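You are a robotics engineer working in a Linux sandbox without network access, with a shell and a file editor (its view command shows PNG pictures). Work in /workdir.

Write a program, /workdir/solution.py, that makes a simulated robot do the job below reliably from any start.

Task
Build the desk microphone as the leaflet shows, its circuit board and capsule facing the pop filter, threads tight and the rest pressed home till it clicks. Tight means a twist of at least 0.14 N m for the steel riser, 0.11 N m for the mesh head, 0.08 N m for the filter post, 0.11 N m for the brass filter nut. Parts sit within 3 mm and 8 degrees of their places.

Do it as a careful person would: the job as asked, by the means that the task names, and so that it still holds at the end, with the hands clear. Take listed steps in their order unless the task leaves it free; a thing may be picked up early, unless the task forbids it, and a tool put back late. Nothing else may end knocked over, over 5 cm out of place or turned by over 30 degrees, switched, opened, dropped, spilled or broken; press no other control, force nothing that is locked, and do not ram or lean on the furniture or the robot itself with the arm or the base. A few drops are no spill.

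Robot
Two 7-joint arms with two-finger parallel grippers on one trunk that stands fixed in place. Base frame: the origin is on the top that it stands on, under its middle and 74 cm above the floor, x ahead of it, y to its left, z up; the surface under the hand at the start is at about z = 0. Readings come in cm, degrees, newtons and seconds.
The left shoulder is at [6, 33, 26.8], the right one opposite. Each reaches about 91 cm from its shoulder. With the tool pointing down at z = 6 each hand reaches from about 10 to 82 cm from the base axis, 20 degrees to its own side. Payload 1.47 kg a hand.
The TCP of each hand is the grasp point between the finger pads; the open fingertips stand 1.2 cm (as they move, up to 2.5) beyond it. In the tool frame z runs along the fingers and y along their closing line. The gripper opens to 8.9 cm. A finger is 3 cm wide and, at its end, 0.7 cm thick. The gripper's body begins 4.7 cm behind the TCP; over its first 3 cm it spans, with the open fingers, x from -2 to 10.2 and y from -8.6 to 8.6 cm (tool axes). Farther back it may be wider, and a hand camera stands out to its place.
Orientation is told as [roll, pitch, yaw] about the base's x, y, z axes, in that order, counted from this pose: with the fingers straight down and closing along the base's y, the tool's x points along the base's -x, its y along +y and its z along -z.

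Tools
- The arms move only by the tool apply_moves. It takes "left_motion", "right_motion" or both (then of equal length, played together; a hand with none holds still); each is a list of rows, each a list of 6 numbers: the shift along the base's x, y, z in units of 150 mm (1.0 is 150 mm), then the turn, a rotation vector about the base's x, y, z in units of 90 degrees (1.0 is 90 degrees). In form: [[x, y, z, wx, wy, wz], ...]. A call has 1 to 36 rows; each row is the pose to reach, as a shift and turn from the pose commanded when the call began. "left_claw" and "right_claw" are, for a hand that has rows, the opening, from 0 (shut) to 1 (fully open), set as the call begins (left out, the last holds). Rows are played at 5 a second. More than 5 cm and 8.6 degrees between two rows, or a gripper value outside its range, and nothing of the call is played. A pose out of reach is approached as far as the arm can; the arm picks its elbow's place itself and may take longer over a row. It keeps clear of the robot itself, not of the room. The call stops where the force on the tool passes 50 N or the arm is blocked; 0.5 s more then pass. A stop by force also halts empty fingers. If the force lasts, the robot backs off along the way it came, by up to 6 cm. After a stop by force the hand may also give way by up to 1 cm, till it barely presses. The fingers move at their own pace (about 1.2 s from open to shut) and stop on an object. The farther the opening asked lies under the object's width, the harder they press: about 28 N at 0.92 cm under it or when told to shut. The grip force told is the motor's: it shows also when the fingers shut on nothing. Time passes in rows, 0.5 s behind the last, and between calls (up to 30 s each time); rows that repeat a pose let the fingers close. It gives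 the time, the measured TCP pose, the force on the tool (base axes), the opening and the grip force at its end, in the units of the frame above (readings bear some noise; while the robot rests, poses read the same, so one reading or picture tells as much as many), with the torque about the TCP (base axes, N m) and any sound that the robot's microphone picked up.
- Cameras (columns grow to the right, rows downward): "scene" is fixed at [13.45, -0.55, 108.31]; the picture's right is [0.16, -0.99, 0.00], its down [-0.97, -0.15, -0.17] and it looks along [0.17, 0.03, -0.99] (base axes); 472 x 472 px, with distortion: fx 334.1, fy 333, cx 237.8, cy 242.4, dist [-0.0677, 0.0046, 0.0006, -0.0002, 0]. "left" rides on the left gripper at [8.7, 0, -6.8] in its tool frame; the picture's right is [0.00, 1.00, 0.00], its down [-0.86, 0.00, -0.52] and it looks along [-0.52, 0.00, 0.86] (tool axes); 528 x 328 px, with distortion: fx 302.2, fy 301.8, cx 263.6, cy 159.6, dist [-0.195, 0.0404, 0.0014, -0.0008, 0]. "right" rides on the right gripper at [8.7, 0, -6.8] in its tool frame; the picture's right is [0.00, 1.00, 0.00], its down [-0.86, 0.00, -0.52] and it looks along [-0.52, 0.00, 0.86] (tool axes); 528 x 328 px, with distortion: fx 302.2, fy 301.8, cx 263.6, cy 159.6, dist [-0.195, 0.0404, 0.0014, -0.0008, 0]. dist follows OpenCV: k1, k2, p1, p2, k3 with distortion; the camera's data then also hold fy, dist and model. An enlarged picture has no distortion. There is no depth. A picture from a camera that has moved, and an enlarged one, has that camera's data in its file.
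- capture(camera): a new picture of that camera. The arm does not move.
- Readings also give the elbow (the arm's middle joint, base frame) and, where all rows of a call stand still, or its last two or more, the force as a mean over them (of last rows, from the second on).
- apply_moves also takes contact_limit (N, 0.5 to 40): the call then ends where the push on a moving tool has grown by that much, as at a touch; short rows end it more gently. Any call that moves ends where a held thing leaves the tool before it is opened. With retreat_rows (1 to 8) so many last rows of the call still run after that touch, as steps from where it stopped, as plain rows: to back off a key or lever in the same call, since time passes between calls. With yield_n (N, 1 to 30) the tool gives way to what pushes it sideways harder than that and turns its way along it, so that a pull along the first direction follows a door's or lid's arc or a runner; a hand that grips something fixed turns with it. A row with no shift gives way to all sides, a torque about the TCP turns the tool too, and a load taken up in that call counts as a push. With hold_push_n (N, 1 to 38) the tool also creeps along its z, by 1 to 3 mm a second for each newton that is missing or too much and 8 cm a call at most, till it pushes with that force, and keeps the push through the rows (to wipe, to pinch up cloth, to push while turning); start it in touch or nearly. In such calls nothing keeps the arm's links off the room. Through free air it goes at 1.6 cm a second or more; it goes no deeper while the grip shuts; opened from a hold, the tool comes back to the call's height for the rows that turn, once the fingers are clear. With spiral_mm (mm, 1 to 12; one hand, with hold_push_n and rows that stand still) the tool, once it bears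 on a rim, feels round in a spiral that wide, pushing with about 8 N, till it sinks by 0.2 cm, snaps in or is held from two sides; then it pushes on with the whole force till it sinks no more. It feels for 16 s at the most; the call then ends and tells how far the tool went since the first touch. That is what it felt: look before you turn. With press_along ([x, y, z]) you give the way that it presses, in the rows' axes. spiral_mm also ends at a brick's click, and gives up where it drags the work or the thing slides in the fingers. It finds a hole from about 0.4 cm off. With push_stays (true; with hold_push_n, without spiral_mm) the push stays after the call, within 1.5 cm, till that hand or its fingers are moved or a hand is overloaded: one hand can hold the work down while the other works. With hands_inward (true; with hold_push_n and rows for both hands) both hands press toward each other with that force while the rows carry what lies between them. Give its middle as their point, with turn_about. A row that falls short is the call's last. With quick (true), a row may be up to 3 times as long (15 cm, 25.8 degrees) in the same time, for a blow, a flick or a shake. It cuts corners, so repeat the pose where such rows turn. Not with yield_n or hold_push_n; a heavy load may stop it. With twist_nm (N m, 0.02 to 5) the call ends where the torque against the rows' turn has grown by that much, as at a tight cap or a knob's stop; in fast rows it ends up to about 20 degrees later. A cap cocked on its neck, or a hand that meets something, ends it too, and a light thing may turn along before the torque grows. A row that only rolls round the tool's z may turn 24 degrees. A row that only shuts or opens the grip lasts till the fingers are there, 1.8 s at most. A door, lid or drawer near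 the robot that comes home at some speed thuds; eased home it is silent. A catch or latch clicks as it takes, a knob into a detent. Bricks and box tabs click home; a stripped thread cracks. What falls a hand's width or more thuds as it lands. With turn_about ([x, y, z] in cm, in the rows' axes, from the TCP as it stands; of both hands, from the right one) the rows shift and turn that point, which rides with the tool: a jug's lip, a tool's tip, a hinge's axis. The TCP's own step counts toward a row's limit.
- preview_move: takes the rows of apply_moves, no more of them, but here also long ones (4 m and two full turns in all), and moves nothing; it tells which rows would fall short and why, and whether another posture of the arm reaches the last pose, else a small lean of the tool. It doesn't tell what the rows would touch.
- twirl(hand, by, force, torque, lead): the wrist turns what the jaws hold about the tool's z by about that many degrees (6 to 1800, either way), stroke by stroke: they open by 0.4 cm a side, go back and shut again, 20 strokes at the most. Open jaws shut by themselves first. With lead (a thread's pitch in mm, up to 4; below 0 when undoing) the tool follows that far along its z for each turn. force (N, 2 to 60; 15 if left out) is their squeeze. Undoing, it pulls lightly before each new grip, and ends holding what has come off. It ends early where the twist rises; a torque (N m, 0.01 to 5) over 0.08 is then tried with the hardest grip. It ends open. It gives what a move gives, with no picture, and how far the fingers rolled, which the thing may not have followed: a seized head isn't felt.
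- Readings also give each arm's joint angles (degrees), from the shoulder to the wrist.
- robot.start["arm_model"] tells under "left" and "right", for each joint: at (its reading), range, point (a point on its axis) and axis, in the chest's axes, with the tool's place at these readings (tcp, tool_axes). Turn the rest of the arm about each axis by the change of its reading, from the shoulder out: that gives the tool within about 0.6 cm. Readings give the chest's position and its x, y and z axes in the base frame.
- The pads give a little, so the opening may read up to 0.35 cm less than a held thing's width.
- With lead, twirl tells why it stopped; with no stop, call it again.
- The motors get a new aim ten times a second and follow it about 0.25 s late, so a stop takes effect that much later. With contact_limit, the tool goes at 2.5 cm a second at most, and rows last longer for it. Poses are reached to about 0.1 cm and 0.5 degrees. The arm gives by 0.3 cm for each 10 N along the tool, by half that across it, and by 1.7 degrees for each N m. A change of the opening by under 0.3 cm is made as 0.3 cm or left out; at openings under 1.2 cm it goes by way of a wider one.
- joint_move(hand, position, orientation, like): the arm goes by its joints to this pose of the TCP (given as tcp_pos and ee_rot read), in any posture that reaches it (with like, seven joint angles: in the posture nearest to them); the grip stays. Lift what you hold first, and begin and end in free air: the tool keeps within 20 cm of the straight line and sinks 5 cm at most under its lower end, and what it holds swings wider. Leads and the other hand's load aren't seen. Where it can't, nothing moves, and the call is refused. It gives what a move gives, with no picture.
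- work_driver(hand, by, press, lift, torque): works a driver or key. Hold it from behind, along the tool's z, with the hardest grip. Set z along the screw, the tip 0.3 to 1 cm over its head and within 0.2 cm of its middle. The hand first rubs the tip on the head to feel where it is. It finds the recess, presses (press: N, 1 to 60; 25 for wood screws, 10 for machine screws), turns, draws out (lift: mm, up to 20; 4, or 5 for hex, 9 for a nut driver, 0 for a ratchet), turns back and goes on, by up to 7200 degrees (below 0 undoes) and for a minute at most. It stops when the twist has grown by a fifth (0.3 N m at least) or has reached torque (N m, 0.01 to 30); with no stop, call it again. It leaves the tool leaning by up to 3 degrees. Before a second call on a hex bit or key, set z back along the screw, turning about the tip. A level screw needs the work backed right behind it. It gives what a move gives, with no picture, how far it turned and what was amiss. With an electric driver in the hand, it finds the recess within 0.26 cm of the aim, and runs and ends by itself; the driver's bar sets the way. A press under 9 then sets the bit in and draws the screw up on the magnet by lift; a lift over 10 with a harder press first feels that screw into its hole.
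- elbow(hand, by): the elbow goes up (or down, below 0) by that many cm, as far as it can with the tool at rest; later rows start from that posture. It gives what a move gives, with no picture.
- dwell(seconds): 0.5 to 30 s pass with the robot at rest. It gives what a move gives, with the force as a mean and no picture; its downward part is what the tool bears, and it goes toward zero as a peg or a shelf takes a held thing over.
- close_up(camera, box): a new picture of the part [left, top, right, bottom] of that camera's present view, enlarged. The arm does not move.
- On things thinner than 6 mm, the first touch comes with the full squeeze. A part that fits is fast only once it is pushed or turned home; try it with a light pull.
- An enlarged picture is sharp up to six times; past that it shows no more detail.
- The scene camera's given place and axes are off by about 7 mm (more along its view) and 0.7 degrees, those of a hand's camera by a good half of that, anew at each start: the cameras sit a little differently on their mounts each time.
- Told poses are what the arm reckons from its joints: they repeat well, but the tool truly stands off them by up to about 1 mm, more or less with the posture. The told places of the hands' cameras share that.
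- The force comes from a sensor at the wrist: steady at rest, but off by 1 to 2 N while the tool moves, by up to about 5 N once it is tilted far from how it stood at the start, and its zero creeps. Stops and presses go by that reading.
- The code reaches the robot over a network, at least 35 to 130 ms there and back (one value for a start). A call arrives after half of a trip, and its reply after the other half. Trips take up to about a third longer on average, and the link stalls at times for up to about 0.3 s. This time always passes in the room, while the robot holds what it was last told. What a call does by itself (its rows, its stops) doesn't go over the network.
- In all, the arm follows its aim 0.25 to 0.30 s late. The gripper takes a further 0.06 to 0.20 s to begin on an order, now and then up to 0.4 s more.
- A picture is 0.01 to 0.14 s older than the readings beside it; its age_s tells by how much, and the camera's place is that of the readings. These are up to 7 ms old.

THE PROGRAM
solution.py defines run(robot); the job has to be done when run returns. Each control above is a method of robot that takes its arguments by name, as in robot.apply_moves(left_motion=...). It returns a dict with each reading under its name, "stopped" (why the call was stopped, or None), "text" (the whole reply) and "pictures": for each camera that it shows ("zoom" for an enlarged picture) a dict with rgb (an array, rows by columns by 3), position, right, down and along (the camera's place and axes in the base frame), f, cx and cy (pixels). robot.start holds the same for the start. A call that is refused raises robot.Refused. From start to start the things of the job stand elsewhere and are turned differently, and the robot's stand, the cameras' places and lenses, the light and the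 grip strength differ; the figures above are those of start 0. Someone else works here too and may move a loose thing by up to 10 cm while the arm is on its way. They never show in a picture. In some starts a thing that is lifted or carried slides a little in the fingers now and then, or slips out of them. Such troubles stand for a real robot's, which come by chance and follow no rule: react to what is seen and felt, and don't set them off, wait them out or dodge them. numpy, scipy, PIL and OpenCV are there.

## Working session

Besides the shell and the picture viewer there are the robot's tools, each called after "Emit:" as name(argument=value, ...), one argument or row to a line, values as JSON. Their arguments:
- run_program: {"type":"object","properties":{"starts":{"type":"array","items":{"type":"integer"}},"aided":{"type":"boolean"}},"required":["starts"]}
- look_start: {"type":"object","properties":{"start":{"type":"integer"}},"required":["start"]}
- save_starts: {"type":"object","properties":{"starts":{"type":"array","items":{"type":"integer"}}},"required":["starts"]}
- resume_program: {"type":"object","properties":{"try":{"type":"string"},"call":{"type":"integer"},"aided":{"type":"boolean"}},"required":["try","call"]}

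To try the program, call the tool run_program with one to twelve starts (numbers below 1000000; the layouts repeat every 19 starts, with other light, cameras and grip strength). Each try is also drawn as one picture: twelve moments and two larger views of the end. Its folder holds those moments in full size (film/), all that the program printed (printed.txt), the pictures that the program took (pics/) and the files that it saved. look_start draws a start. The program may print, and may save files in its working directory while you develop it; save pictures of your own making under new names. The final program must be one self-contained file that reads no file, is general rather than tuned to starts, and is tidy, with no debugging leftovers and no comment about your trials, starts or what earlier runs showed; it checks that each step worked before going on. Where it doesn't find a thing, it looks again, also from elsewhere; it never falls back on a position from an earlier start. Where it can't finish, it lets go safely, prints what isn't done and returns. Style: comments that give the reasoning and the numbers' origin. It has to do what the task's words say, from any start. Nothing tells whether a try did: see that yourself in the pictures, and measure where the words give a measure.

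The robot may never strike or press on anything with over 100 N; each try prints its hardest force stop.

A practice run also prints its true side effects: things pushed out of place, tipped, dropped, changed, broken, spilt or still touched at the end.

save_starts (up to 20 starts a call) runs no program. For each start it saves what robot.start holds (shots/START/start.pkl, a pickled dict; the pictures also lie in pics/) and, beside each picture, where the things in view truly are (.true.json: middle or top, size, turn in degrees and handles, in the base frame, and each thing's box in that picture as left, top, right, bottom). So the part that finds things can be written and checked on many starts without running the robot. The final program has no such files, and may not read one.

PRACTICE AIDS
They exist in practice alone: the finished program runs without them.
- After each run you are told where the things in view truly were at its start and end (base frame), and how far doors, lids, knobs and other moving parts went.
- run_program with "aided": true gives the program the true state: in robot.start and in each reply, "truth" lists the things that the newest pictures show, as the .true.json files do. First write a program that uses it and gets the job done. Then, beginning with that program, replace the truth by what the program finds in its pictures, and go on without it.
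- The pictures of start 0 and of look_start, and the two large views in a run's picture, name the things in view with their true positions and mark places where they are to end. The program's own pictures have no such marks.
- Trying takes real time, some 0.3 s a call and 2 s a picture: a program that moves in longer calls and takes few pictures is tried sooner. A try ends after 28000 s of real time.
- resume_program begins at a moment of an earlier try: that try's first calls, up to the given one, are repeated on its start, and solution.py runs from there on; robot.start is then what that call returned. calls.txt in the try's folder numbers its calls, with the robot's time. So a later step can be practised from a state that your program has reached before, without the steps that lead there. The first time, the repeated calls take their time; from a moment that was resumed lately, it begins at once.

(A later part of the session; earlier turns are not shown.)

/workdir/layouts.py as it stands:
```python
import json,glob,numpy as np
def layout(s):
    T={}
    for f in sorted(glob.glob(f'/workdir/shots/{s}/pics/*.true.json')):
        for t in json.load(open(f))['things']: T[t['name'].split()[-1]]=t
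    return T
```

```bash
cd /workdir; cat src/h_hand.py src/i_room.py
```

```text
# ======================================================================================
# One hand: its moves, its readings and its camera.
# ======================================================================================
GIVE = np.array([0.025, 0.025, 0.05])       # cm that the arm gives for each N, across the upright tool and along it


class Setback(Exception):
    """Something didn't go as planned. The step is begun again from what is then seen."""


class Moved(Setback):
    """A part isn't where it was; the plan itself was sound."""


class NoWay(Setback):
    """A held part can't be brought to where it should go."""


class GiveUp(Exception):
    """The job can't be finished."""


# A held part, its pose in the tool's axes, the jaws' opening on it, and its axes if it is put down again.
Load = namedtuple('Load', 'part G width R')


class Hand:
    def __init__(self, robot, side):
        self.robot, self.side = robot, side
        self.outward = 1 if side == 'left' else -1
        self.chain = Chain(robot.start['arm_model'][side],
                           pose(robot.start['chest position'], np.array(robot.start['chest axes']).T))
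        self.lens = View(robot.start['pictures'][side], pose())
        self.mount, self.cast = None, None      # see calibrate
        self.bias = np.zeros(3)
        self.load, self.parked, self.sounds = None, False, ''
        self.read(robot.start)
        # Parked, the arm points out and back. That turns its bulky shoulder away from the other arm's work.
        self.rest = self.stance(125)

    def read(self, reply):
        told = {key[len(self.side) + 1:]: value for key, value in reply.items() if key.startswith(self.side)}
        self.T = pose(told['tcp_pos'] + self.bias,
                      Rotation.from_euler('xyz', told['ee_rot'], degrees=True).as_matrix() @ TOOL_DOWN)
        self.q, self.opening = np.array(told['joint angles'], float), told['width']
        self.force, self.torque = np.array(told['contact_force'], float), np.array(told['torque'], float)
        self.sounds += ' '.join(line for line in reply['text'].split('\n') if line.startswith('heard'))

    def check_hold(self, reply):
        """The jaws are told to shut all the time, so they close in when a part gets away."""
        load = self.load
        if self.opening > load.width - 0.3 and 'left the tool' not in str(reply['stopped']):
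            return
        self.read(self.robot.dwell(seconds=1.5))
        if self.opening < 0.15:
            self.load = None
            load.part.lose(self.T[:3, 3])
            raise Setback(f'the {load.part.name} slipped out of the fingers')
        if self.opening < load.width - 0.3:
            self.load = load._replace(width=self.opening)
            raise Setback(f'the {load.part.name} has shifted in the fingers')

    @property
    def height(self):
        return self.T[2, 3]

    # ---- moves
    def follow(self, poses, opening=None, **options):
        """Plays the poses as rows. Returns whether a limit among the options ended them early."""
        self.parked = False
        poses = list(poses) or [self.T]
        if opening is not None:
            options[self.side + '_claw'] = float(np.clip(opening / FULL_OPENING, 0, 1))
        while poses:
            # A call's turns are told from its first pose, so they have to stay under half a turn.
            turning = np.cumsum([apart(A, B)[1] for A, B in zip([self.T] + poses, poses[:36])])
            count = max(1, int((turning < 165).sum()))
            reply = self.call('apply_moves', **self.rows(poses[:count]), **options)
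            if 'left the tool' in str(reply['stopped']):        # check_hold has found nothing amiss, so go on
                poses = poses[np.argmin([sum(apart(self.T, T)) for T in poses[:count]]):]
                continue
            goal, poses = poses[count - 1], poses[count:]
            if reply['stopped'] and {'contact_limit', 'twist_nm', 'hold_push_n'} & set(options):
                return True
            shift, turn = apart(self.T, goal)
            if reply['stopped'] or turn > 5 or (shift > 1.5 and 'hold_push_n' not in options):
                raise Setback(f"the {self.side} arm didn't get to where it was sent")
        return False

    def rows(self, poses):
        rows, turn = [], np.zeros(3)
        for T in poses:
            short = rotvec(T[:3, :3] @ self.T[:3, :3].T)
            turn = min(short, short - 360 * unit(short), key=lambda each: np.linalg.norm(each - turn))   # past half a turn
            rows.append(np.r_[(T[:3, 3] - self.T[:3, 3]) / 15, turn / 90].round(5).tolist())
        return {self.side + '_motion': rows}

    def nudge(self, shift=(0, 0, 0), yaw=0.0):
        """A small step from the commanded pose, which under load is not where the tool is; then a short rest."""
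        self.call('apply_moves', **{self.side + '_motion': [[*(np.array(shift) / 15).tolist(), 0, 0, yaw / 90]] * 3})

    def can_follow(self, poses):
        """Asks the robot whether its own body and joints allow this way."""
        poses = [self.T] + poses
        while len(poses) > 37:      # the pose that is missed the least is left out, till they fit into one call
            flat = np.array([(T[:3] * [10, 10, 10, 1]).ravel() for T in poses])
            steps, skips = (np.linalg.norm(flat[k:] - flat[:-k], axis=1) for k in (1, 2))
            del poses[1 + np.argmin(steps[1:] + steps[:-1] - 0.9 * skips)]
        try:
            return 'would fall short' not in self.robot.preview_move(**self.rows(poses[1:]))['text']
        except self.robot.Refused:
            return False

    def call(self, control, **arguments):
        try:
            reply = getattr(self.robot, control)(**arguments)
        except self.robot.Refused as refusal:
            raise Setback(f'a move of the {self.side} arm was refused ({refusal})') from None
        self.read(reply)
        if self.load:
            self.check_hold(reply)
        return reply

    def go(self, T, opening=None, step=3.0, **options):
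        return self.follow(way(self.T, T, step), opening, **options)

    def rise(self, by, step=3.0, **options):
        return self.go(shifted(self.T, by * Z), step=step, **options)

    def rest_a_moment(self):
        """The readings of a tool at rest are means, and free of the errors that moving brings."""
        self.call('dwell', seconds=0.6)

    def jaws(self, opening):
        self.follow([self.T], opening)

    def push(self, force, **options):
        self.follow([self.T] * 6, hold_push_n=force, **options)

    def ease(self, zero, ways=(1, 1, 1)):
        """Lets the arm's spring go slack in these directions; zero is the force read in free air."""
        self.nudge((self.force - zero) * GIVE * ways)

    def jump(self, T, q):
        """To the pose T by the joints, in the posture q. Only for an empty hand, high over the bench."""
        try:
            self.by_joints(T, q)
        except Setback:     # the robot finds no way where the straight line leads over its shoulder
            self.by_joints(*self.stance(10))
            self.by_joints(T, q)

    def by_joints(self, T, q):
        self.parked = False
        angles = Rotation.from_matrix(T[:3, :3] @ TOOL_DOWN).as_euler('xyz', degrees=True)
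        self.call('joint_move', hand=self.side, position=T[:3, 3].tolist(), orientation=angles.tolist(), like=q.tolist())
        if apart(self.T, T)[0] > 1.5:
            raise Setback(f"the {self.side} arm didn't get to where it was sent")

    def stance(self, bearing):
        """A high pose with the arm swung outward by so many degrees and the wrist unwound, and its posture."""
        bearing *= self.outward
        T = pose(self.chain.shoulder + 34 * level(bearing) + 14 * Z, tool_axes(bearing + 180))
        return T, self.postures(T)[0]

    def strain(self, points):
        """A cost for working at these points: the arm does best from 28 to 48 cm off its shoulder."""
        span = np.linalg.norm((points - self.chain.shoulder)[..., :2], axis=-1)
        return 0.02 * (np.abs(span - 38) - 10).clip(min=0) ** 2

    def postures(self, T):
        """The elbow-up postures that reach T, those far from the joints' limits first."""
        base = -self.outward * heading(T[:3, 3] - self.chain.shoulder)
        wrist = wrap(-180 + self.outward * yaw_of(T) + base)
        wrists = [wrist] + [wrist - 360 * np.sign(wrist)] * int(abs(wrist) > 150)
        found = [self.chain.solve(T, [base, -20, 0, 130, 0, 80, q7], 0.5, 60) for q7 in wrists]
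        return sorted((q for q in found if q is not None and self.chain.margin(q) > JOINT_MARGIN),
                      key=lambda q: -self.chain.margin(q))

    # ---- pictures
    def wide(self):
        return self.robot.capture(camera=self.side)['pictures'][self.side]

    def enlarged(self, points, margin):
        """An enlarged picture of these points (given in the camera's axes) and a margin round them."""
        pixels = self.lens.project(points)
        low, high = pixels.min(0), pixels.max(0)
        half = (high - low) / 2 + margin * self.lens.scale(np.mean(points, 0))
        half = np.array([WIDTH, HEIGHT]) / 2 * np.clip(max(2 * half / [WIDTH, HEIGHT]), 1 / 6, 1)     # sharp up to 6 times
        middle = np.clip((low + high) / 2, half, [WIDTH, HEIGHT] - half)
        frame = np.r_[middle - half, middle + half].round().astype(int).tolist()
        return self.robot.close_up(camera=self.side, box=frame)['pictures']['zoom']

    def view(self, points=None, margin=1.0):
        """A new picture, wide or enlarged round the points."""
        picture = self.wide() if points is None else self.enlarged(apply(inv(self.T @ self.mount), points), margin)
        axes = Rotation.from_matrix(np.array([picture[key] for key in ('right', 'down', 'along')]).T).as_matrix()
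        # The camera's told place is steadier than the TCP's reading, so the tool's pose is taken from it.
        T = pose(picture['position'], axes) @ inv(TOLD_MOUNT)
        self.bias += 0.3 * (T - self.T)[:3, 3]
        self.T = T
        view = View(picture, T @ self.mount)
        view.blocked = view.cover(finger_solids(self.opening), T, 0.01 * view.focal[0])
        if self.load:
            view.blocked |= view.cover(self.load.part.solids, T @ self.load.G, 5)
        return view

    def calibrate(self):
        """Works out the camera's true place from the fingers, seen open and shut against the bench."""
        self.jaws(FULL_OPENING)
        mount, pictures = rough_mount(self.wide()), []
        for state, side in (('open', (1, 1, 1)), ('open', (1, -1, 1)), ('shut', None)):
            ends = np.reshape(FINGER_EDGES[state], (-1, 3))
            if state == 'shut':
                self.follow([self.T] * 2, 0)
            points = ends * side if side else np.vstack([ends, ends * [1, -1, 1]])
            pictures.append((self.enlarged(apply(inv(mount), points), 0.6), state))
        self.jaws(FULL_OPENING)
        self.mount, support = exact_mount(pictures, mount)
        self.cast = colour_cast(self.view())
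        return support > 0.6


# ======================================================================================
# What stands in the hand's way, as balls: rows of x, y, z and radius.
# ======================================================================================
ROOMY = 4.0         # cm: a gap counts no more for being wider than this
CELL = 1.5          # cm: the grid on which the leaflet, the bin and the like are mapped
LOW = 14.0          # only the pale leaflet is taller than this; the soldering station comes next, at 13.5
HIGH = 36.0         # the TCP's height for free moves: 10 cm over the tallest thing, the leaflet


def balls(points, radius):
    return np.c_[points, np.full(len(points), radius)]


def rod(a, b, radius):
    return balls(np.linspace(a, b, int(np.linalg.norm(np.subtract(a, b)) / (0.6 * radius)) + 2), radius)


# The scene camera's mast: foot, bracket and pole, measured in pictures.
MAST = np.vstack([rod((0, 0, 0), (0, 0, 4), 5.5), rod((-9, 0, 8), (5, 0, 8), 4.0), rod((0, 0, 10), (-6, 0, 70), 3.0)])


class Clutter:
    """The space ahead of the robot counts as filled until the bench has been seen through it."""

    def __init__(self):
        self.cells = np.moveaxis(np.mgrid[26:86:CELL, -75:76:CELL, 1:28:CELL], 0, -1)
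        self.filled = np.ones(self.cells.shape[:3], bool)
        self.balls = np.zeros((0, 4))

    def carve(self, view, bare, low):
        """The masks tell which pixels show the bare bench, and which show nothing taller than LOW."""
        cells = self.cells[self.filled]
        pixels = view.project(cells)
        seen = view.shows(pixels)
        at = tuple(pixels[seen].round().astype(int).T[::-1])
        seen[seen] = bare[at] | (low[at] & (cells[seen, 2] > LOW))
        self.filled[self.filled] = ~seen
        # Nothing floats, or stands out from its base by more than two cells.
        self.filled &= binary_dilation(self.filled[..., 0], np.ones((5, 5)))[..., None]
        for k in range(1, self.filled.shape[2]):
            self.filled[..., k] &= binary_dilation(self.filled[..., k - 1], np.ones((3, 3)))
        self.balls = balls(self.cells[self.filled & ~binary_erosion(self.filled, border_value=1)], 0.8 * CELL)


def gap(T, shape, things):
    """The least distance between the things and a hand at the pose T."""
    least = ROOMY
    for place, boxes in shape:
        local = apply(inv(T @ place), things[:, :3])
        local[:, 1] = np.abs(local[:, 1])
        low, high, rounding = boxes[:, :3], boxes[:, 3:6], boxes[:, 6:]
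        near = np.ones(len(things), bool)
        for k, (a, b) in enumerate(zip((low - rounding).min(0), (high + rounding).max(0))):
            near &= np.abs(local[:, k] - (a + b) / 2) < things[:, 3] + ROOMY + (b - a) / 2
        outside = np.maximum(np.maximum(low[:, None] - local[near], local[near] - high[:, None]), 0)
        least = (np.linalg.norm(outside, axis=2) - rounding - things[near, 3]).min(initial=least)
    return least


def headroom(T, shape):
    """How high over the bench the lowest point of a hand at the pose T is."""
    heights = []
    for place, boxes in shape:
        up = (T @ place)[2]
        sides = np.minimum(boxes[:, :3] * up[:3], boxes[:, 3:6] * up[:3])
        sides[:, 1] = -boxes[:, 4] * abs(up[1])
        heights.append(up[3] + (sides.sum(1) - boxes[:, 6]).min())
    return min(heights)


def is_clear(poses, shape, things, least=0.2):
    """Whether the way on from the first pose keeps its distance: the least at its ends, up to 1.2 cm between."""
    for k in sorted(range(1, len(poses)), key=lambda k: abs(k - len(poses) / 2)):
        to_end = min(np.linalg.norm(poses[k][:3, 3] - end[:3, 3]) for end in (poses[0], poses[-1]))
        wanted = min(1.2, least + 0.08 * to_end)
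        if headroom(poses[k], shape) < wanted - 0.4 or gap(poses[k], shape, things) < wanted:
            return False
    return True


def traced(chain, q, poses, things):
    """The posture after following the poses from q; None if the arm can't, or its forearm has no room."""
    things = things[things[:, 2] + things[:, 3] > 4]
    for T in poses[::2] + poses[-1:]:
        before, q = q, chain.solve(T, q)
        if q is None or chain.margin(q) < JOINT_MARGIN or np.abs(q - before).max() > 45:
            return None
        joints = chain.forward(q)[0]
        forearm = np.vstack([np.linspace(joints[3], joints[4], 6)[2:], joints[6] - 9 * T[:3, 2]])
        if forearm[:, 2].min() < 8 or (cdist(things[:, :3], forearm).min(1) - things[:, 3]).min() < 5.5:
            return None
    return q


def upright(T):
    return pose(T[:3, 3], tool_axes(yaw_of(T)))


def through(*poses):
    """The way from the first pose through all the others. A pause at each keeps the arm from cutting the corner."""
    return [T for A, B in zip(poses, poses[1:]) if not alike(A, B, 0.01, 0.1) for T in way(A, B) + [B]]


def ways_up(chain, q, T, shape, things):
    """Clear ways from T to where the hand may swing freely, each with the posture there.
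    Close to the robot, a way leads forward before the hand is raised."""
    for up, out in ((0, 0), (8, 0), (16, 0), (2, 8), (16, 10), (8, 16)):
        bend = shifted(T, Z * np.clip(HIGH - T[2, 3], 0, up) + X * out)
        poses = through(T, bend, pose([max(bend[0, 3], 22), bend[1, 3], max(HIGH, T[2, 3])], tool_axes(yaw_of(T))))
        if is_clear([T] + poses, shape, things):
            q_top = traced(chain, q, poses, things)
            if q_top is not None:
                yield poses, q_top
```

```bash
cd /workdir; for r in 037_start15 037_start13 037_start17 037_start14 037_start12 037_start4; do echo "== $r"; grep -B2 -A2 'left the tool' runs/$r/detail.txt | grep -v '##' | cut -c1-230; done
```

```text
== 037_start15
[423 700s] take a r 14 {'contact_limit': 5} [18.29 10.51  2.54] [   0.     0.  -109.9] F [-0.1 -0.3  0.7] tz 0.01 w 5.95 | [18.2, 10.4, 0.3] 125.0 0 
[424 701s] take a r 1 {'right_claw': 0.0} [18.29 10.53  2.56] [   0.     0.1 -109.9] F [-0.2 -0.3  0.7] tz 0.02 w 4.12 | [18.3, 10.4, 0.3] 126.0 0 
[426 707s] carry a r 32 {} [38.97  3.7  23.98] [  0.2   0.2 107. ] F [-0.4 -0.5  0.3] tz 0.0 w 0.0 | [17.8, 15.1, 3.4] 161.0 100 stopped in row 26 (right hand): the held thing left the tool; the comm heard: thud
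[427 709s] carry d r 0 {'seconds': 1.5} [38.96  3.69 23.97] [  0.2   0.2 107.2] F [-0.2 -0.4  0.6] tz 0.01 w 0.0 | [-60.2, 27.2, -71.9] 172.0 90  heard: thud
== 037_start13
[539 904s] take a l 15 {'contact_limit': 5} [ 16.57 -21.8    2.49] [ -0.1  -0.2 100.1] F [0.3 0.  0.2] tz 0.0 w 5.92 | [16.7, -21.7, 0.3] 23.0 0 
[540 906s] take a l 1 {'left_claw': 0.0} [ 16.58 -21.79   2.52] [ -0.2   0.1 100.1] F [-0.1  0.1  2.5] tz 0.0 w 4.11 | [16.6, -21.7, 0.3] 22.0 0 
[542 911s] carry a l 25 {} [36.46  3.24 23.4 ] [ 0.1 -0.1 84.9] F [ 0.7 -0.3  0.3] tz 0.0 w 0.0 | [32.6, -7.8, 0.4] 152.0 1 stopped in row 19 (left hand): the held thing left the tool; the comma heard: thud
[543 913s] carry d l 0 {'seconds': 1.5} [36.48  3.26 23.43] [ 0.1  0.  84.9] F [ 0.3 -0.4  0.3] tz -0.01 w 0.0 | [32.6, -7.8, 0.3] 152.0 0 
== 037_start17
[442 723s] take a l 15 {'contact_limit': 5} [ 9.12 -8.59  2.94] [ -0.1 -24.2 103.5] F [-0.4 -0.2 -0.6] tz -0.01 w 5.89 | [8.9, -8.0, 2.1] -77.0 90 
[443 724s] take a l 1 {'left_claw': 0.0} [ 9.11 -8.57  2.93] [  0.2 -24.  103.4] F [-0.1  0.  -0.1] tz -0.01 w 4.09 | [9.0, -8.0, 2.1] -168.0 90 
[445 730s] carry a l 32 {} [ 30.71 -11.68  15.87] [-0.2  5.7 23.3] F [ 0.   0.  -0.2] tz 0.01 w 0.0 | [22.2, -11.3, 2.1] -93.0 91 stopped in row 25 (left hand): the held thing left the tool; the comma heard: thud
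[446 732s] carry d l 0 {'seconds': 1.5} [ 30.74 -11.66  15.87] [-0.2  5.7 23.4] F [-0.2  0.  -0.1] tz 0.01 w 0.0 | [22.0, -10.4, 2.1] -94.0 90 
--
[552 937s] take a r 14 {'contact_limit': 5} [48.22 -6.29 12.44] [   0.1    0.1 -150.1] F [ 0.1  1.1 -0.4] tz -0.01 w 3.19 | [48.1, -6.3, 7.2] -122.0 0 
[553 939s] take a r 1 {'right_claw': 0.0} [48.22 -6.28 12.53] [   0.1    0.1 -150.1] F [ 0.1  0.9 -0.3] tz 0.0 w 1.39 | [48.1, -6.3, 7.2] -122.0 0 
[555 942s] carry a r 21 {} [38.61  4.29 18.89] [   0.1    0.1 -117.3] F [ 0.   1.  -0.4] tz 0.0 w 0.0 | [43.1, -0.7, 7.2] -98.0 0 stopped in row 12 (right hand): the held thing left the tool; the comm
[556 944s] carry d r 0 {'seconds': 1.5} [38.6   4.3  18.86] [  -0.1    0.1 -117.4] F [ 0.1  0.8 -0.5] tz 0.0 w 0.0 | [43.1, -0.7, 7.2] -98.0 0 
== 037_start14
[78 128s] take a l 14 {'contact_limit': 5} [19.89  0.08  3.03] [  0.1 -24.1  42.4] F [-0.6 -0.1  0.2] tz -0.03 w 4.0 | [19.9, 0.1, 1.1] 132.0 90 
[79 130s] take a l 1 {'left_claw': 0.0} [19.89  0.07  3.04] [  0.1 -24.1  42.4] F [-0.3 -0.5  0.3] tz -0.01 w 2.16 | [19.9, 0.1, 1.1] 132.0 90 
[81 136s] carry a l 34 {} [32.31 19.83 11.06] [-0.4 65.5 82.2] F [-0.2  0.4 -0.7] tz 0.04 w 0.0 | [29.2, 18.1, 1.4] 150.0 83 stopped in row 28 (left hand): the held thing left the tool; the comma
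[82 139s] carry d l 0 {'seconds': 1.5} [32.33 19.85 11.06] [-0.3 65.4 82.3] F [-0.4  0.4 -0.6] tz 0.07 w 0.0 | [30.6, 18.5, 1.1] 146.0 90 
--
[119 203s] take a r 15 {'contact_limit': 5} [22.89 10.61  4.81] [   0.     0.1 -110.1] F [-0.1  0.3 -0.1] tz 0.0 w 5.8 | [22.9, 10.7, 2.5] -112.0 0 
[120 205s] take a r 1 {'right_claw': 0.0} [22.93 10.66  4.83] [   0.     0.1 -110.1] F [-0.5  0.   0.4] tz 0.0 w 4.07 | [22.9, 10.7, 2.5] -112.0 0 
[122 209s] carry a r 23 {} [20.25  9.05  9.32] [  0.3   0.  -13.8] F [-0.2 -0.2  0. ] tz 0.0 w 2.39 | [19.2, 6.5, 2.1] -29.0 90 stopped in row 18 (right hand): the held thing left the tool; the comm
[123 212s] carry d r 0 {'seconds': 1.5} [20.25  9.06  9.33] [  0.2   0.1 -14. ] F [-0.1  0.2 -0.4] tz 0.0 w 0.0 | [19.2, 6.5, 2.1] -29.0 90 
--
[140 249s] take a r 15 {'contact_limit': 5} [30.49 18.27  3.08] [  0.  -24.   55.1] F [ 0.   0.  -0.2] tz -0.01 w 4.0 | [30.6, 18.5, 1.1] 146.0 90 
[141 250s] take a r 1 {'right_claw': 0.0} [30.49 18.27  3.09] [  0.  -24.   55.1] F [ 0.  -0.3 -0.3] tz 0.0 w 2.2 | [30.6, 18.5, 1.1] 146.0 90 
[143 256s] carry a r 34 {} [24.94 17.94 11.14] [ 0.2 62.  -4.4] F [-2.  -0.1  3.1] tz -0.02 w 0.0 | [28.2, 24.9, 1.4] 112.0 87 stopped in row 27 (right hand): the held thing left the tool; the comm
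[144 258s] carry d r 0 {'seconds': 1.5} [24.96 17.91 11.18] [ 0.  62.  -4.7] F [-1.4  0.3  3.2] tz 0.05 w 0.0 | [27.9, 25.0, 1.1] 119.0 90 
== 037_start12
[56 78s] take a r 14 {'contact_limit': 5} [ 37.86 -19.5    2.71] [   0.1    0.1 -129.5] F [0.1 0.  0.2] tz 0.0 w 4.51 | [37.5, -19.9, 0.7] 51.0 99 
[57 79s] take a r 1 {'right_claw': 0.0} [ 37.85 -19.5    2.71] [   0.1    0.1 -129.5] F [ 0.1 -0.1  0.2] tz 0.0 w 2.77 | [37.5, -19.9, 0.7] 48.0 99 
[59 81s] carry a r 27 {} [ 37.26 -18.51   6.64] [   0.1    0.1 -125.8] F [0.  0.1 0. ] tz 0.0 w 0.0 | [32.7, -25.9, 0.9] -27.0 93 stopped in row 7 (right hand): the held thing left the tool; the comma
[60 83s] carry d r 0 {'seconds': 1.5} [ 37.27 -18.52   6.64] [   0.1    0.1 -125.8] F [ 0.2 -0.2  0.1] tz -0.01 w 0.0 | [32.8, -26.1, 0.7] 41.0 99 
== 037_start4
[334 597s] take a l 14 {'contact_limit': 5} [38.3  27.88  4.88] [ -0.1  -0.2 170.2] F [ 0.7 -0.4 -0.4] tz 0.01 w 5.8 | [38.3, 27.9, 2.5] 168.0 0 
[335 599s] take a l 1 {'left_claw': 0.0} [38.33 27.88  4.9 ] [ -0.1  -0.1 170.2] F [ 0.6 -0.4 -0.1] tz 0.01 w 4.07 | [38.3, 27.9, 2.5] 168.0 0 
[337 602s] carry a l 27 {} [32.65 16.58 14.57] [  -0.2    0.  -148.7] F [ 0.5 -0.2 -0.6] tz 0.01 w 0.0 | [34.2, 22.4, 2.5] -176.0 0 stopped in row 12 (left hand): the held thing left the tool; the comma
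[338 604s] carry d l 0 {'seconds': 1.5} [32.66 16.58 14.57] [  -0.2   -0.1 -148.8] F [ 0.5 -0.4 -0.5] tz 0.01 w 0.0 | [34.2, 22.4, 2.5] -176.0 0 
```

View /workdir/runs/037_start15/film.png

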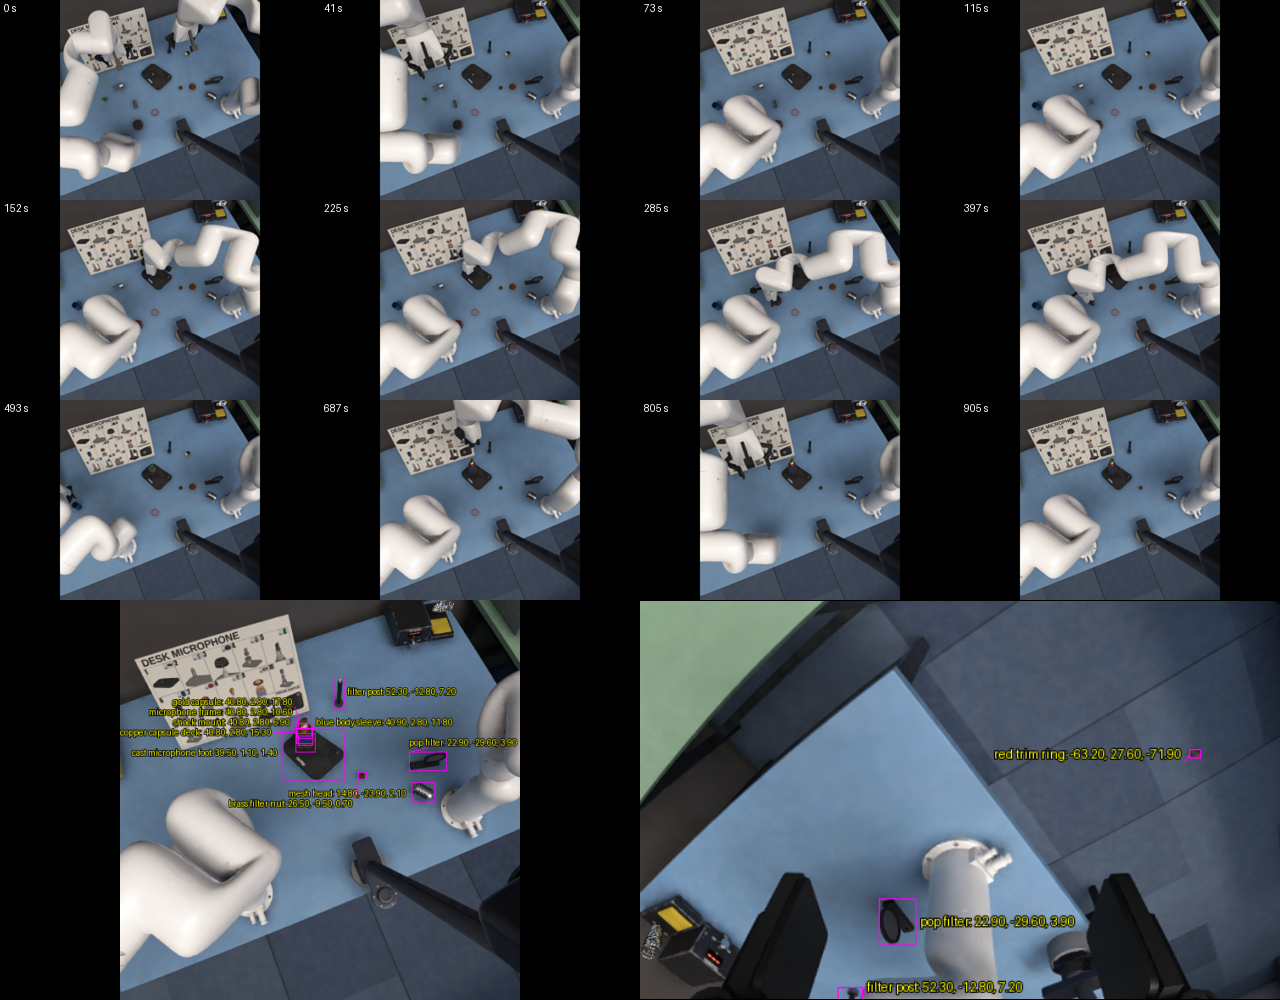

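```bash
cd /workdir; sed -n '/TAKE/,$p' runs/037_start12/log.txt | head -22 | cut -c1-170; awk -F'[][ ]' '$2>=100 && $2<=108' runs/037_start12/detail.txt | cut -c1-260; grep -n '^10[4-7]' runs/037_start12/calls.txt | cut -c1-400
```

```text
[46 64s] TAKE capsule right shifting_grips at [ 37.8 -19.8   2.6] yaw -129 lean 0 w 2.74/4.54
[51 69s]    confirm riser True 1 1.00 [-0.09 -0.19 -0.  ] tilt 90.0/90
[54 72s]    confirm capsule True 12 1.40 [ 0.02 -0.05 -0.03] tilt 98.9/99
[57 79s]    taken w 2.77 [ 0.01 -0.03 -0.03] tilt 98.9/99
[59 81s]    STOP stopped in row 7 (right hand): the held thing left the tool; the commanded pose is now the measured one put_down/carry
[60 83s] ## Setback: the capsule slipped out of the fingers.
[66 92s]    identify [ 33. -26.] capsule 1.19 [-0.15  0.11  0.04] tilt 98.9/99
[66 92s] TAKE capsule right shifting_grips at [ 32.7 -26.    2.5] yaw -218 lean 0 w 3.97/5.77
[73 101s]    confirm capsule True 12 1.31 [-0.1   0.06 -0.03] tilt 98.9/99
[76 109s]    taken w 3.92 [-0.13  0.02 -0.01] tilt 98.9/99
[84 126s]    put down ['[-0.1   0.    0.04] tilt 98.9/99[20. 12.  1.]']
[84 126s] TAKE head right shifting_grips at [43.9 -9.1  2.9] yaw -91 lean 0 w 4.06/5.80
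[94 138s]    confirm head True 12 1.13 [-0.02 -0.04  0.07] tilt 90.0/90
[97 146s]    taken w 4.07 [-0.03 -0.12  0.06] tilt 90.0/90
[105 164s]    put down ['[ 0.    0.2  -0.07] tilt 90.0/90[26. 24.  2.]']
[105 164s] TAKE riser right next_grips at [ 26.3 -22.4   3. ] yaw -141 lean 24 w 2.20/4.00
[106 166s] ## Setback: the right arm didn't get to where it was sent.
[106 166s] TAKE riser left next_grips at [ 26.3 -22.4   3. ] yaw -141 lean 24 w 2.20/4.00
[107 167s] ## Setback: the right arm didn't get to where it was sent.
[107 167s] TAKE riser left shifting_grips at [ 26.3 -22.4   2.6] yaw 39 lean 0 w 2.20/4.00
[108 168s] ## Setback: the right arm didn't get to where it was sent.
[108 168s] TAKE riser right shifting_grips at [ 26.3 -22.4   2.6] yaw 39 lean 0 w 2.20/4.00
[100 158s] put_down a r 28 {'contact_limit': 2.5} [26.31 24.02  2.97] [  0.    0.1 -11.2] F [-0.1  0.   0.6] tz 0.01 w 4.07 | [26.1, 24.1, 2.1] -79.0 90 stopped in row 23 (right hand): the force on the tool changed by as mu
[101 159s] put_down a r 7 {'contact_limit': 2.5} [26.32 24.04  2.97] [  0.    0.1 -11.2] F [ 0.  -0.1  0.6] tz 0.01 w 4.07 | [26.1, 24.1, 2.1] -79.0 90 stopped in row 3 (right hand): the force on the tool changed by as muc
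[102 160s] put_down a r 7 {'contact_limit': 2.5} [26.32 24.04  2.97] [  0.    0.1 -11.2] F [-0.1  0.   0.6] tz 0.01 w 4.07 | [26.1, 24.1, 2.1] -79.0 90 stopped in row 3 (right hand): the force on the tool changed by as muc
[103 161s] put_down a r 3 {} [26.31 24.02  3.02] [  0.    0.1 -11.2] F [ 0.   0.  -0.2] tz 0.01 w 4.07 | [26.1, 24.1, 2.1] -78.0 90 
[104 162s] let_go a r 1 {'right_claw': 0.64} [26.31 24.02  3.01] [  0.    0.1 -11.2] F [-0.1 -0.1  0.1] tz 0.01 w 5.62 | [26.0, 23.8, 2.1] -101.0 90 
[105 164s] let_go a r 5 {} [26.33 23.98  7.78] [  0.    0.1 -11.2] F [-0.1 -0.2 -0.2] tz 0.01 w 5.62 | [26.0, 23.8, 2.1] -101.0 90 
[106 166s] withdraw a r 10 {} [26.3  24.05 22.62] [  0.    0.1 -11.2] F [-0.1  0.   0. ] tz 0.0 w 5.62 | [26.4, -22.5, 1.1] 39.0 90 
[106 166s] ## Setback: the right arm didn't get to where it was sent.
[107 167s] withdraw a r 5 {} [26.3  24.05 22.61] [  0.    0.1 -11.2] F [ 0.1 -0.1 -0.1] tz 0.0 w 5.62 | [26.4, -22.5, 1.1] 39.0 90 
[107 167s] ## Setback: the right arm didn't get to where it was sent.
[108 168s] withdraw a r 5 {} [26.3  24.05 22.61] [  0.    0.1 -11.2] F [ 0.1 -0.2 -0.1] tz 0.0 w 5.62 | [26.4, -22.5, 1.1] 39.0 90 
[108 168s] ## Setback: the right arm didn't get to where it was sent.
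104:104 162.5 s apply_moves
105:105 164.1 s apply_moves
106:106 166.1 s apply_moves
107:107 167.1 s apply_moves
```

```bash
cd /workdir; sed -n '/TAKE/,$p' runs/037_start9/log.txt | grep -E 'TAKE|##|put down|shut' | cut -c1-150; cat state.py; sed -n '/\[72[0-9] /,/\[92[0-9] /p' runs/037_start18/log.txt | cut -c1-170 | (head -24; echo ...; tail -16)
```

```text
[112 210s] TAKE frame left shifting_grips at [11.5  0.7  2.4] yaw -177 lean 20 w 6.60/8.40
[118 225s] ## Setback: the deck has been moved.
[118 225s] TAKE frame left shifting_grips at [11.5  0.7  2.4] yaw -177 lean 20 w 6.60/8.40
[136 258s]    put down ['[-0.4  -0.2   0.05] tilt 90.0/90[38. -3.  2.]']
[136 258s] TAKE deck left shifting_grips at [ 11.7 -24.9   2.9] yaw -130 lean 20 w 3.98/5.75
[142 265s] ## Setback: a move of the left arm was refused (it found no way there; nothing moved).
[142 265s] TAKE ring left shifting_grips at [ 21.7 -27.2   2.9] yaw -260 lean 20 w 4.18/5.98
[163 309s]    put down ['[-0.1  0.   0. ] tilt 0.0/0[41. 18.  0.]']
[163 309s] TAKE riser right next_grips at [ 45.7 -14.1   3. ] yaw -95 lean 24 w 2.20/4.00
[185 352s]    put down ['[0.2 0.  0. ] tilt 0.0/0[ 41. -15.   3.]']
[185 352s] TAKE riser left next_grips at [ 41. -15.   4.] yaw -224 lean 0 w 2.20/4.00
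[259 492s] ## riser turned 1072 twist 0.22
[260 493s] TAKE mount left next_grips at [19.2 14.7  2.7] yaw -240 lean 35 w 5.78/7.58
[270 505s] ## Setback: the mount lies otherwise than it seemed.
[270 505s] TAKE mount right next_grips at [18.6 14.7  3.9] yaw -100 lean 0 w 4.60/6.40
[307 567s] TAKE frame left next_grips at [37.4 -2.4  3. ] yaw -226 lean 24 w 3.90/5.70
[329 614s]    put down ['[-0.1  0.1  0. ] tilt 0.1/0 yaw 16.0[38. -3.  3.]']
[329 614s] TAKE frame left next_grips at [38.  -3.   5.2] yaw 58 lean 0 w 3.20/5.00
[339 625s] ## Setback: the frame lies otherwise than it seemed.
[339 625s] TAKE frame right next_grips at [37.9 -3.1  5.2] yaw -138 lean 0 w 3.20/5.00
[377 684s] TAKE board left next_grips at [32.4  8.3  2.7] yaw 77 lean 0 w 1.60/3.40
[406 735s] ## seated board 0.54
[406 735s] TAKE sleeve left next_grips at [44.7 40.2  4.9] yaw -260 lean 0 w 4.04/5.84
[434 786s] ## seated sleeve 0.43
[434 786s] TAKE filter right shifting_grips at [ 23.9 -35.    5.7] yaw -164 lean 20 w 0.60/2.40
[456 829s]    put down ['[ 0.    0.1  -0.04] tilt 0.0/0 yaw -0.2[38. -3.  4.]']
[456 829s] TAKE nut left next_grips at [ 30.4 -18.2   3. ] yaw -240 lean 0 w 2.00/3.80
[478 870s]    put down ['[-0.1  0.1  0. ] tilt 0.0/0[29.  9.  1.]']
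[478 870s] TAKE post right next_grips at [ 42.  -24.8  12.4] yaw -170 lean 0 w 1.35/3.15
[500 914s]    put down ['[0.  0.1 0. ] tilt 0.0/0[20. 18.  7.]']
[500 914s] ## Not done: there is no way to take the deck.
# rebuild the program's belief at call n of a run, for planner tests
from plansim import *
def state(run,n):
    s=int(run.split('start')[1])%19; b=fake(s); d=[d for d in views(run) if d['n']<=n][-1]
    for P in [b.foot]+list(b.loose):
        if P.name in d['seats']: b.built_in(P)
        else: P.T=d['poses'][P.name]
    C=b.clutter; C.filled=f=np.load(f'runs/{run}/clutter.npy'); C.balls=balls(C.cells[f&~binary_erosion(f,border_value=1)],0.8*CELL)
    return b
def why(b,part,grips):
    for hand in b.hands:
        things=b.things(hand,[part])
        for g in grips(part):
            room=gap(g.T,hand_shape(g.width+LEAST_SLACK),things)
            print(hand.side,g.T[:3,3].round(1),'yaw %.0f lean %.0f room %.1f'%(yaw_of(g.T),angle_between(g.T[:3,2],-Z),room),len(hand.postures(g.T)))
[727 1337s] ## post turned 1102 twist 0.2
[728 1339s]    BUILT post [-0.31 -0.05 -0.2 ] tilt 0.4/0
[728 1339s] TAKE filter right shifting_grips at [  3.5 -45.3   5.6] yaw 34 lean 35 w 0.60/2.40
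[738 1351s]    confirm nut False 1 0.74 [-0.01 -0.09  0.01] tilt 0.0/0
[738 1351s] ## Setback: the nut has been moved.
[744 1361s]    identify [ 25. -15.] nut 1.43 [ 0.02 -0.06  0.  ] tilt 0.0/0
[744 1361s] TAKE filter right shifting_grips at [  3.5 -45.3   5.6] yaw 34 lean 35 w 0.60/2.40
[749 1367s]    identify [  6. -23.] None
[752 1371s]    confirm nut False 1 1.43 [ 0.01 -0.07 -0.01] tilt 0.0/0
[752 1371s] ## Setback: the nut has been moved.
[758 1382s]    identify [ 25. -15.] nut 1.42 [ 0.01 -0.07  0.  ] tilt 0.0/0
[758 1382s] TAKE filter right shifting_grips at [  3.5 -45.3   5.6] yaw 34 lean 35 w 0.60/2.40
[765 1392s]    confirm nut False 1 1.42 [ 0.02 -0.06 -0.02] tilt 0.0/0
[765 1392s] ## Setback: the nut has been moved.
[771 1403s]    identify [ 25. -15.] nut 1.40 [-0.03 -0.05  0.  ] tilt 0.0/0
[771 1403s] TAKE filter right shifting_grips at [  3.5 -45.3   5.6] yaw 34 lean 35 w 0.60/2.40
[778 1413s]    confirm nut False 1 1.40 [ 0.04 -0.02 -0.03] tilt 0.0/0
[778 1413s] ## Setback: the nut has been moved.
[784 1423s]    identify [ 25. -15.] nut 1.45 [-0.02 -0.05  0.  ] tilt 0.0/0
[784 1423s] TAKE filter right shifting_grips at [  3.5 -45.3   5.6] yaw 34 lean 35 w 0.60/2.40
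[791 1433s]    confirm nut False 1 1.45 [ 0.04 -0.04 -0.02] tilt 0.0/0
[791 1433s] ## Setback: the nut has been moved.
[797 1444s]    identify [ 25. -15.] nut 1.45 [-0.01 -0.06  0.  ] tilt 0.0/0
[797 1444s] TAKE filter right shifting_grips at [  3.5 -45.3   5.6] yaw 34 lean 35 w 0.60/2.40
...
```

```bash
cd /workdir; sed -n '/\[886 /,/\[96[0-9] /p' runs/037_start18/log.txt | cut -c1-190 | head -24;  sed -n '/\[4[89][0-9] /,/\[54[0-9] /p' runs/037_start18/log.txt | cut -c1-150 | head -20; awk -F'[][ ]' '$2>=902 && $2<=909' runs/037_start18/detail.txt | cut -c1-260; cat plansim.py dev.py
```

```text
[886 1578s]    confirm nut False 1 1.46 [ 0.02 -0.03 -0.02] tilt 0.0/0
[886 1578s] ## Setback: the nut has been moved.
[892 1588s]    identify [ 25. -14.] nut 1.41 [ 0.01 -0.08  0.  ] tilt 0.0/0
[892 1588s] TAKE filter right shifting_grips at [  3.5 -45.3   5.6] yaw 34 lean 35 w 0.60/2.40
[897 1594s]    identify [ 12. -17.] None
[900 1599s]    confirm filter True 2 1.22 [-0.07  0.06  0.1 ] tilt 0.0/0 yaw -0.2
[903 1607s]    taken w 0.6 [-0.06  0.06  0.12] tilt 0.0/1 yaw -0.2
[906 1619s]    STOP stopped in row 18 (right hand): the arm was blocked (upper arm on something outside); the commanded pose is now the meas put_down/carry
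[906 1619s] ## Setback: the right arm didn't get to where it was sent.
[914 1635s]    put down ['[-0.2   0.2  -0.04] tilt 0.0/0 yaw -0.2[ 41. -12.   4.]']
[914 1635s] TAKE filter right next_grips at [ 41.4 -12.8   6.3] yaw -66 lean 0 w 0.56/2.36
[924 1646s]    confirm filter True 2 1.29 [ 0.08 -0.02  0.05] tilt 0.0/0 yaw -0.4
[927 1653s]    taken w 0.56 [0.08 0.   0.05] tilt 0.0/0 yaw 0.6
[930 1658s]    foot 0.67 [ 0.05 -0.15  0.12] tilt 0.3/0 yaw -0.4
[931 1658s]    held 0.52 [0.1  0.01 0.06] tilt 0.2/0 yaw -0.2 -> [ 0.   -0.02  0.09] tilt 0.9/0 yaw -0.2
[933 1662s]    held 0.65 [-0.07 -0.04  0.05] tilt 0.3/1 yaw -0.2 -> [-0.09 -0.    0.14] tilt 1.2/1 yaw -0.2
[934 1662s]    target 0.33 [0.12 0.03 0.21]
[939 1673s]    inserted True in 3 calls; z 0.06 [-0.16 -0.02  0.13] tilt 0.1/2 yaw 0.3
[943 1677s] ## seated filter 0.67
[943 1677s]    BUILT filter [-0.1   0.59  0.4 ] tilt 0.3/11 yaw -0.4
[943 1677s] TAKE nut left next_grips at [ 24.6 -14.6   3. ] yaw -250 lean 0 w 2.00/3.80
[955 1694s]    confirm nut True 1 1.39 [ 0.02 -0.06  0.  ] tilt 0.0/0
[958 1700s]    taken w 1.96 [-0.07 -0.07 -0.  ] tilt 0.0/0
[962 1711s]    foot 0.66 [ 0.03 -0.06  0.12] tilt 0.3/0 yaw 0.0
[484 875s]    confirm capsule True 6 1.24 [ 0.02 -0.08 -0.01] tilt 0.0/0 yaw -0.1
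[487 882s]    taken w 0.92 [ 0.01 -0.09  0.  ] tilt 0.0/0 yaw -0.1
[490 887s]    foot 0.73 [-0.09 -0.04  0.14] tilt 0.4/0 yaw -0.2
[491 887s]    held 0.34 [-0.02  0.01 -0.  ] tilt 0.3/0 yaw -0.3 -> [-0.08  0.01  0.02] tilt 0.8/0 yaw -0.3
[492 887s]    target 0.46 [-0.25 -0.14  0.27]
[497 897s]    inserted True in 3 calls; z -0.07 [-0.13 -0.04  0.06] tilt 0.2/1 yaw -0.2
[510 914s]    BUILT capsule [-0.14  0.06 -0.29] tilt 0.4/0 yaw -0.2
[510 914s] TAKE ring right shifting_grips at [ 20.  -32.9   3. ] yaw -220 lean 35 w 4.18/5.98
[519 927s]    identify [  3. -45.] filter 1.21 [ 0.06  0.23 -0.05] tilt 0.1/0 yaw -0.1
[519 927s] ## Setback: the filter has been moved.
[519 927s] TAKE ring right shifting_grips at [ 20.  -32.9   3. ] yaw -220 lean 35 w 4.18/5.98
[526 935s]    confirm foot False 1 0.93 [ 0.07 -0.1   0.12] tilt 0.4/0 yaw -0.2
[527 935s]    confirm nut True 1 0.74 [ 0.08  0.01 -0.05] tilt 0.0/0
[528 935s]    confirm ring True 5 1.37 [-0.04 -0.07  0.03] tilt 0.0/0
[531 944s]    taken w 4.12 [ 0.05 -0.06 -0.04] tilt 0.0/0
[540 968s]    put down ['[0.  0.1 0. ] tilt 0.0/0[41. -9.  0.]']
[902 1605s] take a r 18 {'contact_limit': 5} [  3.51 -45.52   5.58] [  0.5 -35.   33.8] F [0.  0.2 0.3] tz 0.01 w 2.36 | [4.6, -44.7, 3.9] -56.0 0 
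[903 1607s] take a r 1 {'right_claw': 0.0} [  3.51 -45.51   5.57] [  0.5 -35.   33.8] F [-0.1  0.1  0.3] tz 0.01 w 0.6 | [4.6, -44.7, 3.9] -56.0 1 
[905 1615s] carry a r 36 {} [ 39.43 -15.21  38.56] [ -0.4  -0.2 109.2] F [ 0.1 -0.4 -0.1] tz 0.02 w 0.6 | [39.4, -14.9, 37.0] 19.0 66 
[906 1619s] carry a r 21 {} [ 41.85 -13.35  14.19] [ -0.5 -35.5 114.3] F [ 0.1 -0.2  0.3] tz 0.03 w 0.6 | [41.4, -12.3, 13.1] 26.0 30 stopped in row 18 (right hand): the arm was blocked (upper arm on some
[906 1619s] ## Setback: the right arm didn't get to where it was sent.
[908 1625s] carry a r 27 {} [ 41.59 -13.39   8.14] [  0.4 -34.6 114. ] F [-0.5 -0.2  0.2] tz -0.01 w 0.6 | [41.2, -12.3, 7.0] 26.0 31 
[909 1628s] put_down a r 28 {'contact_limit': 2.5} [ 41.66 -13.38   7.12] [  0.3 -34.8 114. ] F [0.  0.3 1.1] tz 0.04 w 0.6 | [41.2, -12.3, 6.0] 26.0 31 stopped in row 11 (right hand): the force on the tool changed by as mu
# offline planner test on true layouts (no vision, no physics)
from dev import *
from layouts import layout
import sys,time,types
exec(src(*'abcdefghijk'))
def fake(s):
    st=pickle.load(open(f'shots/{s}/start.pkl','rb')); r=types.SimpleNamespace(start=st); b=Bench(r); L=layout(s)
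    if s==1: L['nut']=dict(centre=[19,-13,.7],yaw=0,tilt=0)
    for P in [b.foot]+b.loose:
        t=L.get(P.name)
        if t is None: t=dict(centre=[45,-40,1],yaw=0,tilt=90*(P.name=='riser'))
        c=np.array([*t['centre'][:2],0.])
        if P.name=='foot': R=rot(Z,t['yaw']); P.T=pose(c-R@[1.9,1,0],R)
        else: P.T=P.resting(rot(Z,t['yaw']*(P.name in ROLLS or t['tilt']>0))@min(P.rests,key=lambda R:abs(angle_between(R[:,2],Z)-t['tilt'])),c)
    C=b.clutter; cells=C.cells; f=cells[...,0]>76
    for n in ('leaflet','station'):
        if n in L:
            t=L[n]; l=(cells-[*t['centre'][:2],0])@rot(Z,t['yaw']); m=(abs(l[...,0])<t['size'][0]/2)&(abs(l[...,1])<t['size'][1]/2)&(l[...,2]<t['size'][2])
            if n=='leaflet': m&=l[...,2]<(l[...,1]+t['size'][1]/2)*26.5/13+1
            f|=m
    C.filled=f; C.balls=balls(cells[f&~binary_erosion(f,border_value=1)],0.8*CELL)
    return b
if __name__=='__main__':
  for s in map(int,sys.argv[1:]):
    b=fake(s); out=[]; t00=time.time()
    for part in list(b.loose):
        for it in range(4):
            t0=time.time(); up=part.tilt()<5; kind='B' if up else 'T'
            plan=plan_taking(b,part,next_grips,seat_goals if up else bench_goals)
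            if plan is None: kind='S'; plan=plan_taking(b,part,shifting_grips,bench_goals)
            if plan is None: out.append(f'{part.name}:FAIL({time.time()-t0:.0f}s)'); break
            h=plan.hand; load=Load(part,inv(plan.grip.T)@part.T,plan.grip.width,plan.grip.R)
            q=traced(h.chain,plan.q,plan.descent+way(plan.descent[-1],plan.grip.T),np.array([[0,0,99,0.]]))
            if q is None: out.append('NOTRACE'); q=h.postures(plan.grip.T)[0]
            w=next(carry_ways(b,h,q,plan.grip.T,load,(seat_goals if kind=='B' else bench_goals)(b,h,load),40),None)
            if w is None: out.append(f'{part.name}:NOCARRY'); break
            dt=time.time()-t0
            out.append(f"{part.name[:3]}:{kind}{h.side[0]}"+(f"[{(len(w[1])-2)*SPIN}]" if len(w[1])>2 else '')+(f'({dt:.0f}s)' if dt>3 else ''))
            if kind=='B': break
            part.T=w[1][-1]@load.G
            if part.tilt()<5 and part.name not in ROLLS: part.T=pose(part.T[:3,3])
        b.built_in(part)
    print(s,' '.join(out),f'{time.time()-t00:.0f}s',flush=True)
import pickle,glob,numpy as np,cv2
from PIL import Image
np.set_printoptions(precision=3,suppress=True,linewidth=170)
def data(run):
    D=pickle.load(open(run+'/data.pkl','rb'))
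    for d in D: d['z']['rgb']=cv2.imdecode(d['z']['rgb'],1)
    return D
def sheet(ims,cols,scale=1,out='/tmp/m.png',gamma=0.7,labels=None):
    ims=[np.array(i) for i in ims]
    ims=[cv2.resize((255*(i/255.)**gamma).astype(np.uint8),None,fx=scale,fy=scale,interpolation=cv2.INTER_AREA if scale<1 else cv2.INTER_CUBIC) for i in ims]
    h=max(i.shape[0] for i in ims); w=max(i.shape[1] for i in ims)
    W=np.zeros((h*((len(ims)+cols-1)//cols),w*cols,3),np.uint8)
    for k,i in enumerate(ims):
        if i.ndim==2: i=np.dstack([i]*3)
        if labels: i=cv2.putText(np.ascontiguousarray(i),str(labels[k]),(2,11),0,.4,(255,255,0),1)
        W[k//cols*h:k//cols*h+i.shape[0],k%cols*w:k%cols*w+i.shape[1]]=i
    Image.fromarray(W).save(out)
def src(*names):
    import glob
    return ''.join(open(f).read() for n in names for f in sorted(glob.glob(f'/workdir/src/{n}_*.py')))
def views(run):
    return pickle.load(open(f'/workdir/runs/{run}/views.pkl','rb'))
LOADER='''
def mkview(d):
    v=View(dict(rgb=cv2.imdecode(d['jpg'],1),f=d['f'][0],fy=d['f'][1],cx=d['c'][0],cy=d['c'][1],dist=d['dist']),d['T']@d['mount'])
    v.blocked=v.cover(finger_solids(d['opening']),d['T'],0.01*v.focal[0]); return v
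def draw(v,solids,T,im=None,col=(255,0,0),others=()):
    im=v.rgb.copy() if im is None else im
    p,_=edges_of(solids,v,others)[1](T)
    for u in v.project(p).round().astype(int): cv2.circle(im,tuple(u.tolist()),1,col,-1) if abs(u).max()<5000 else 0
    return im
'''
```

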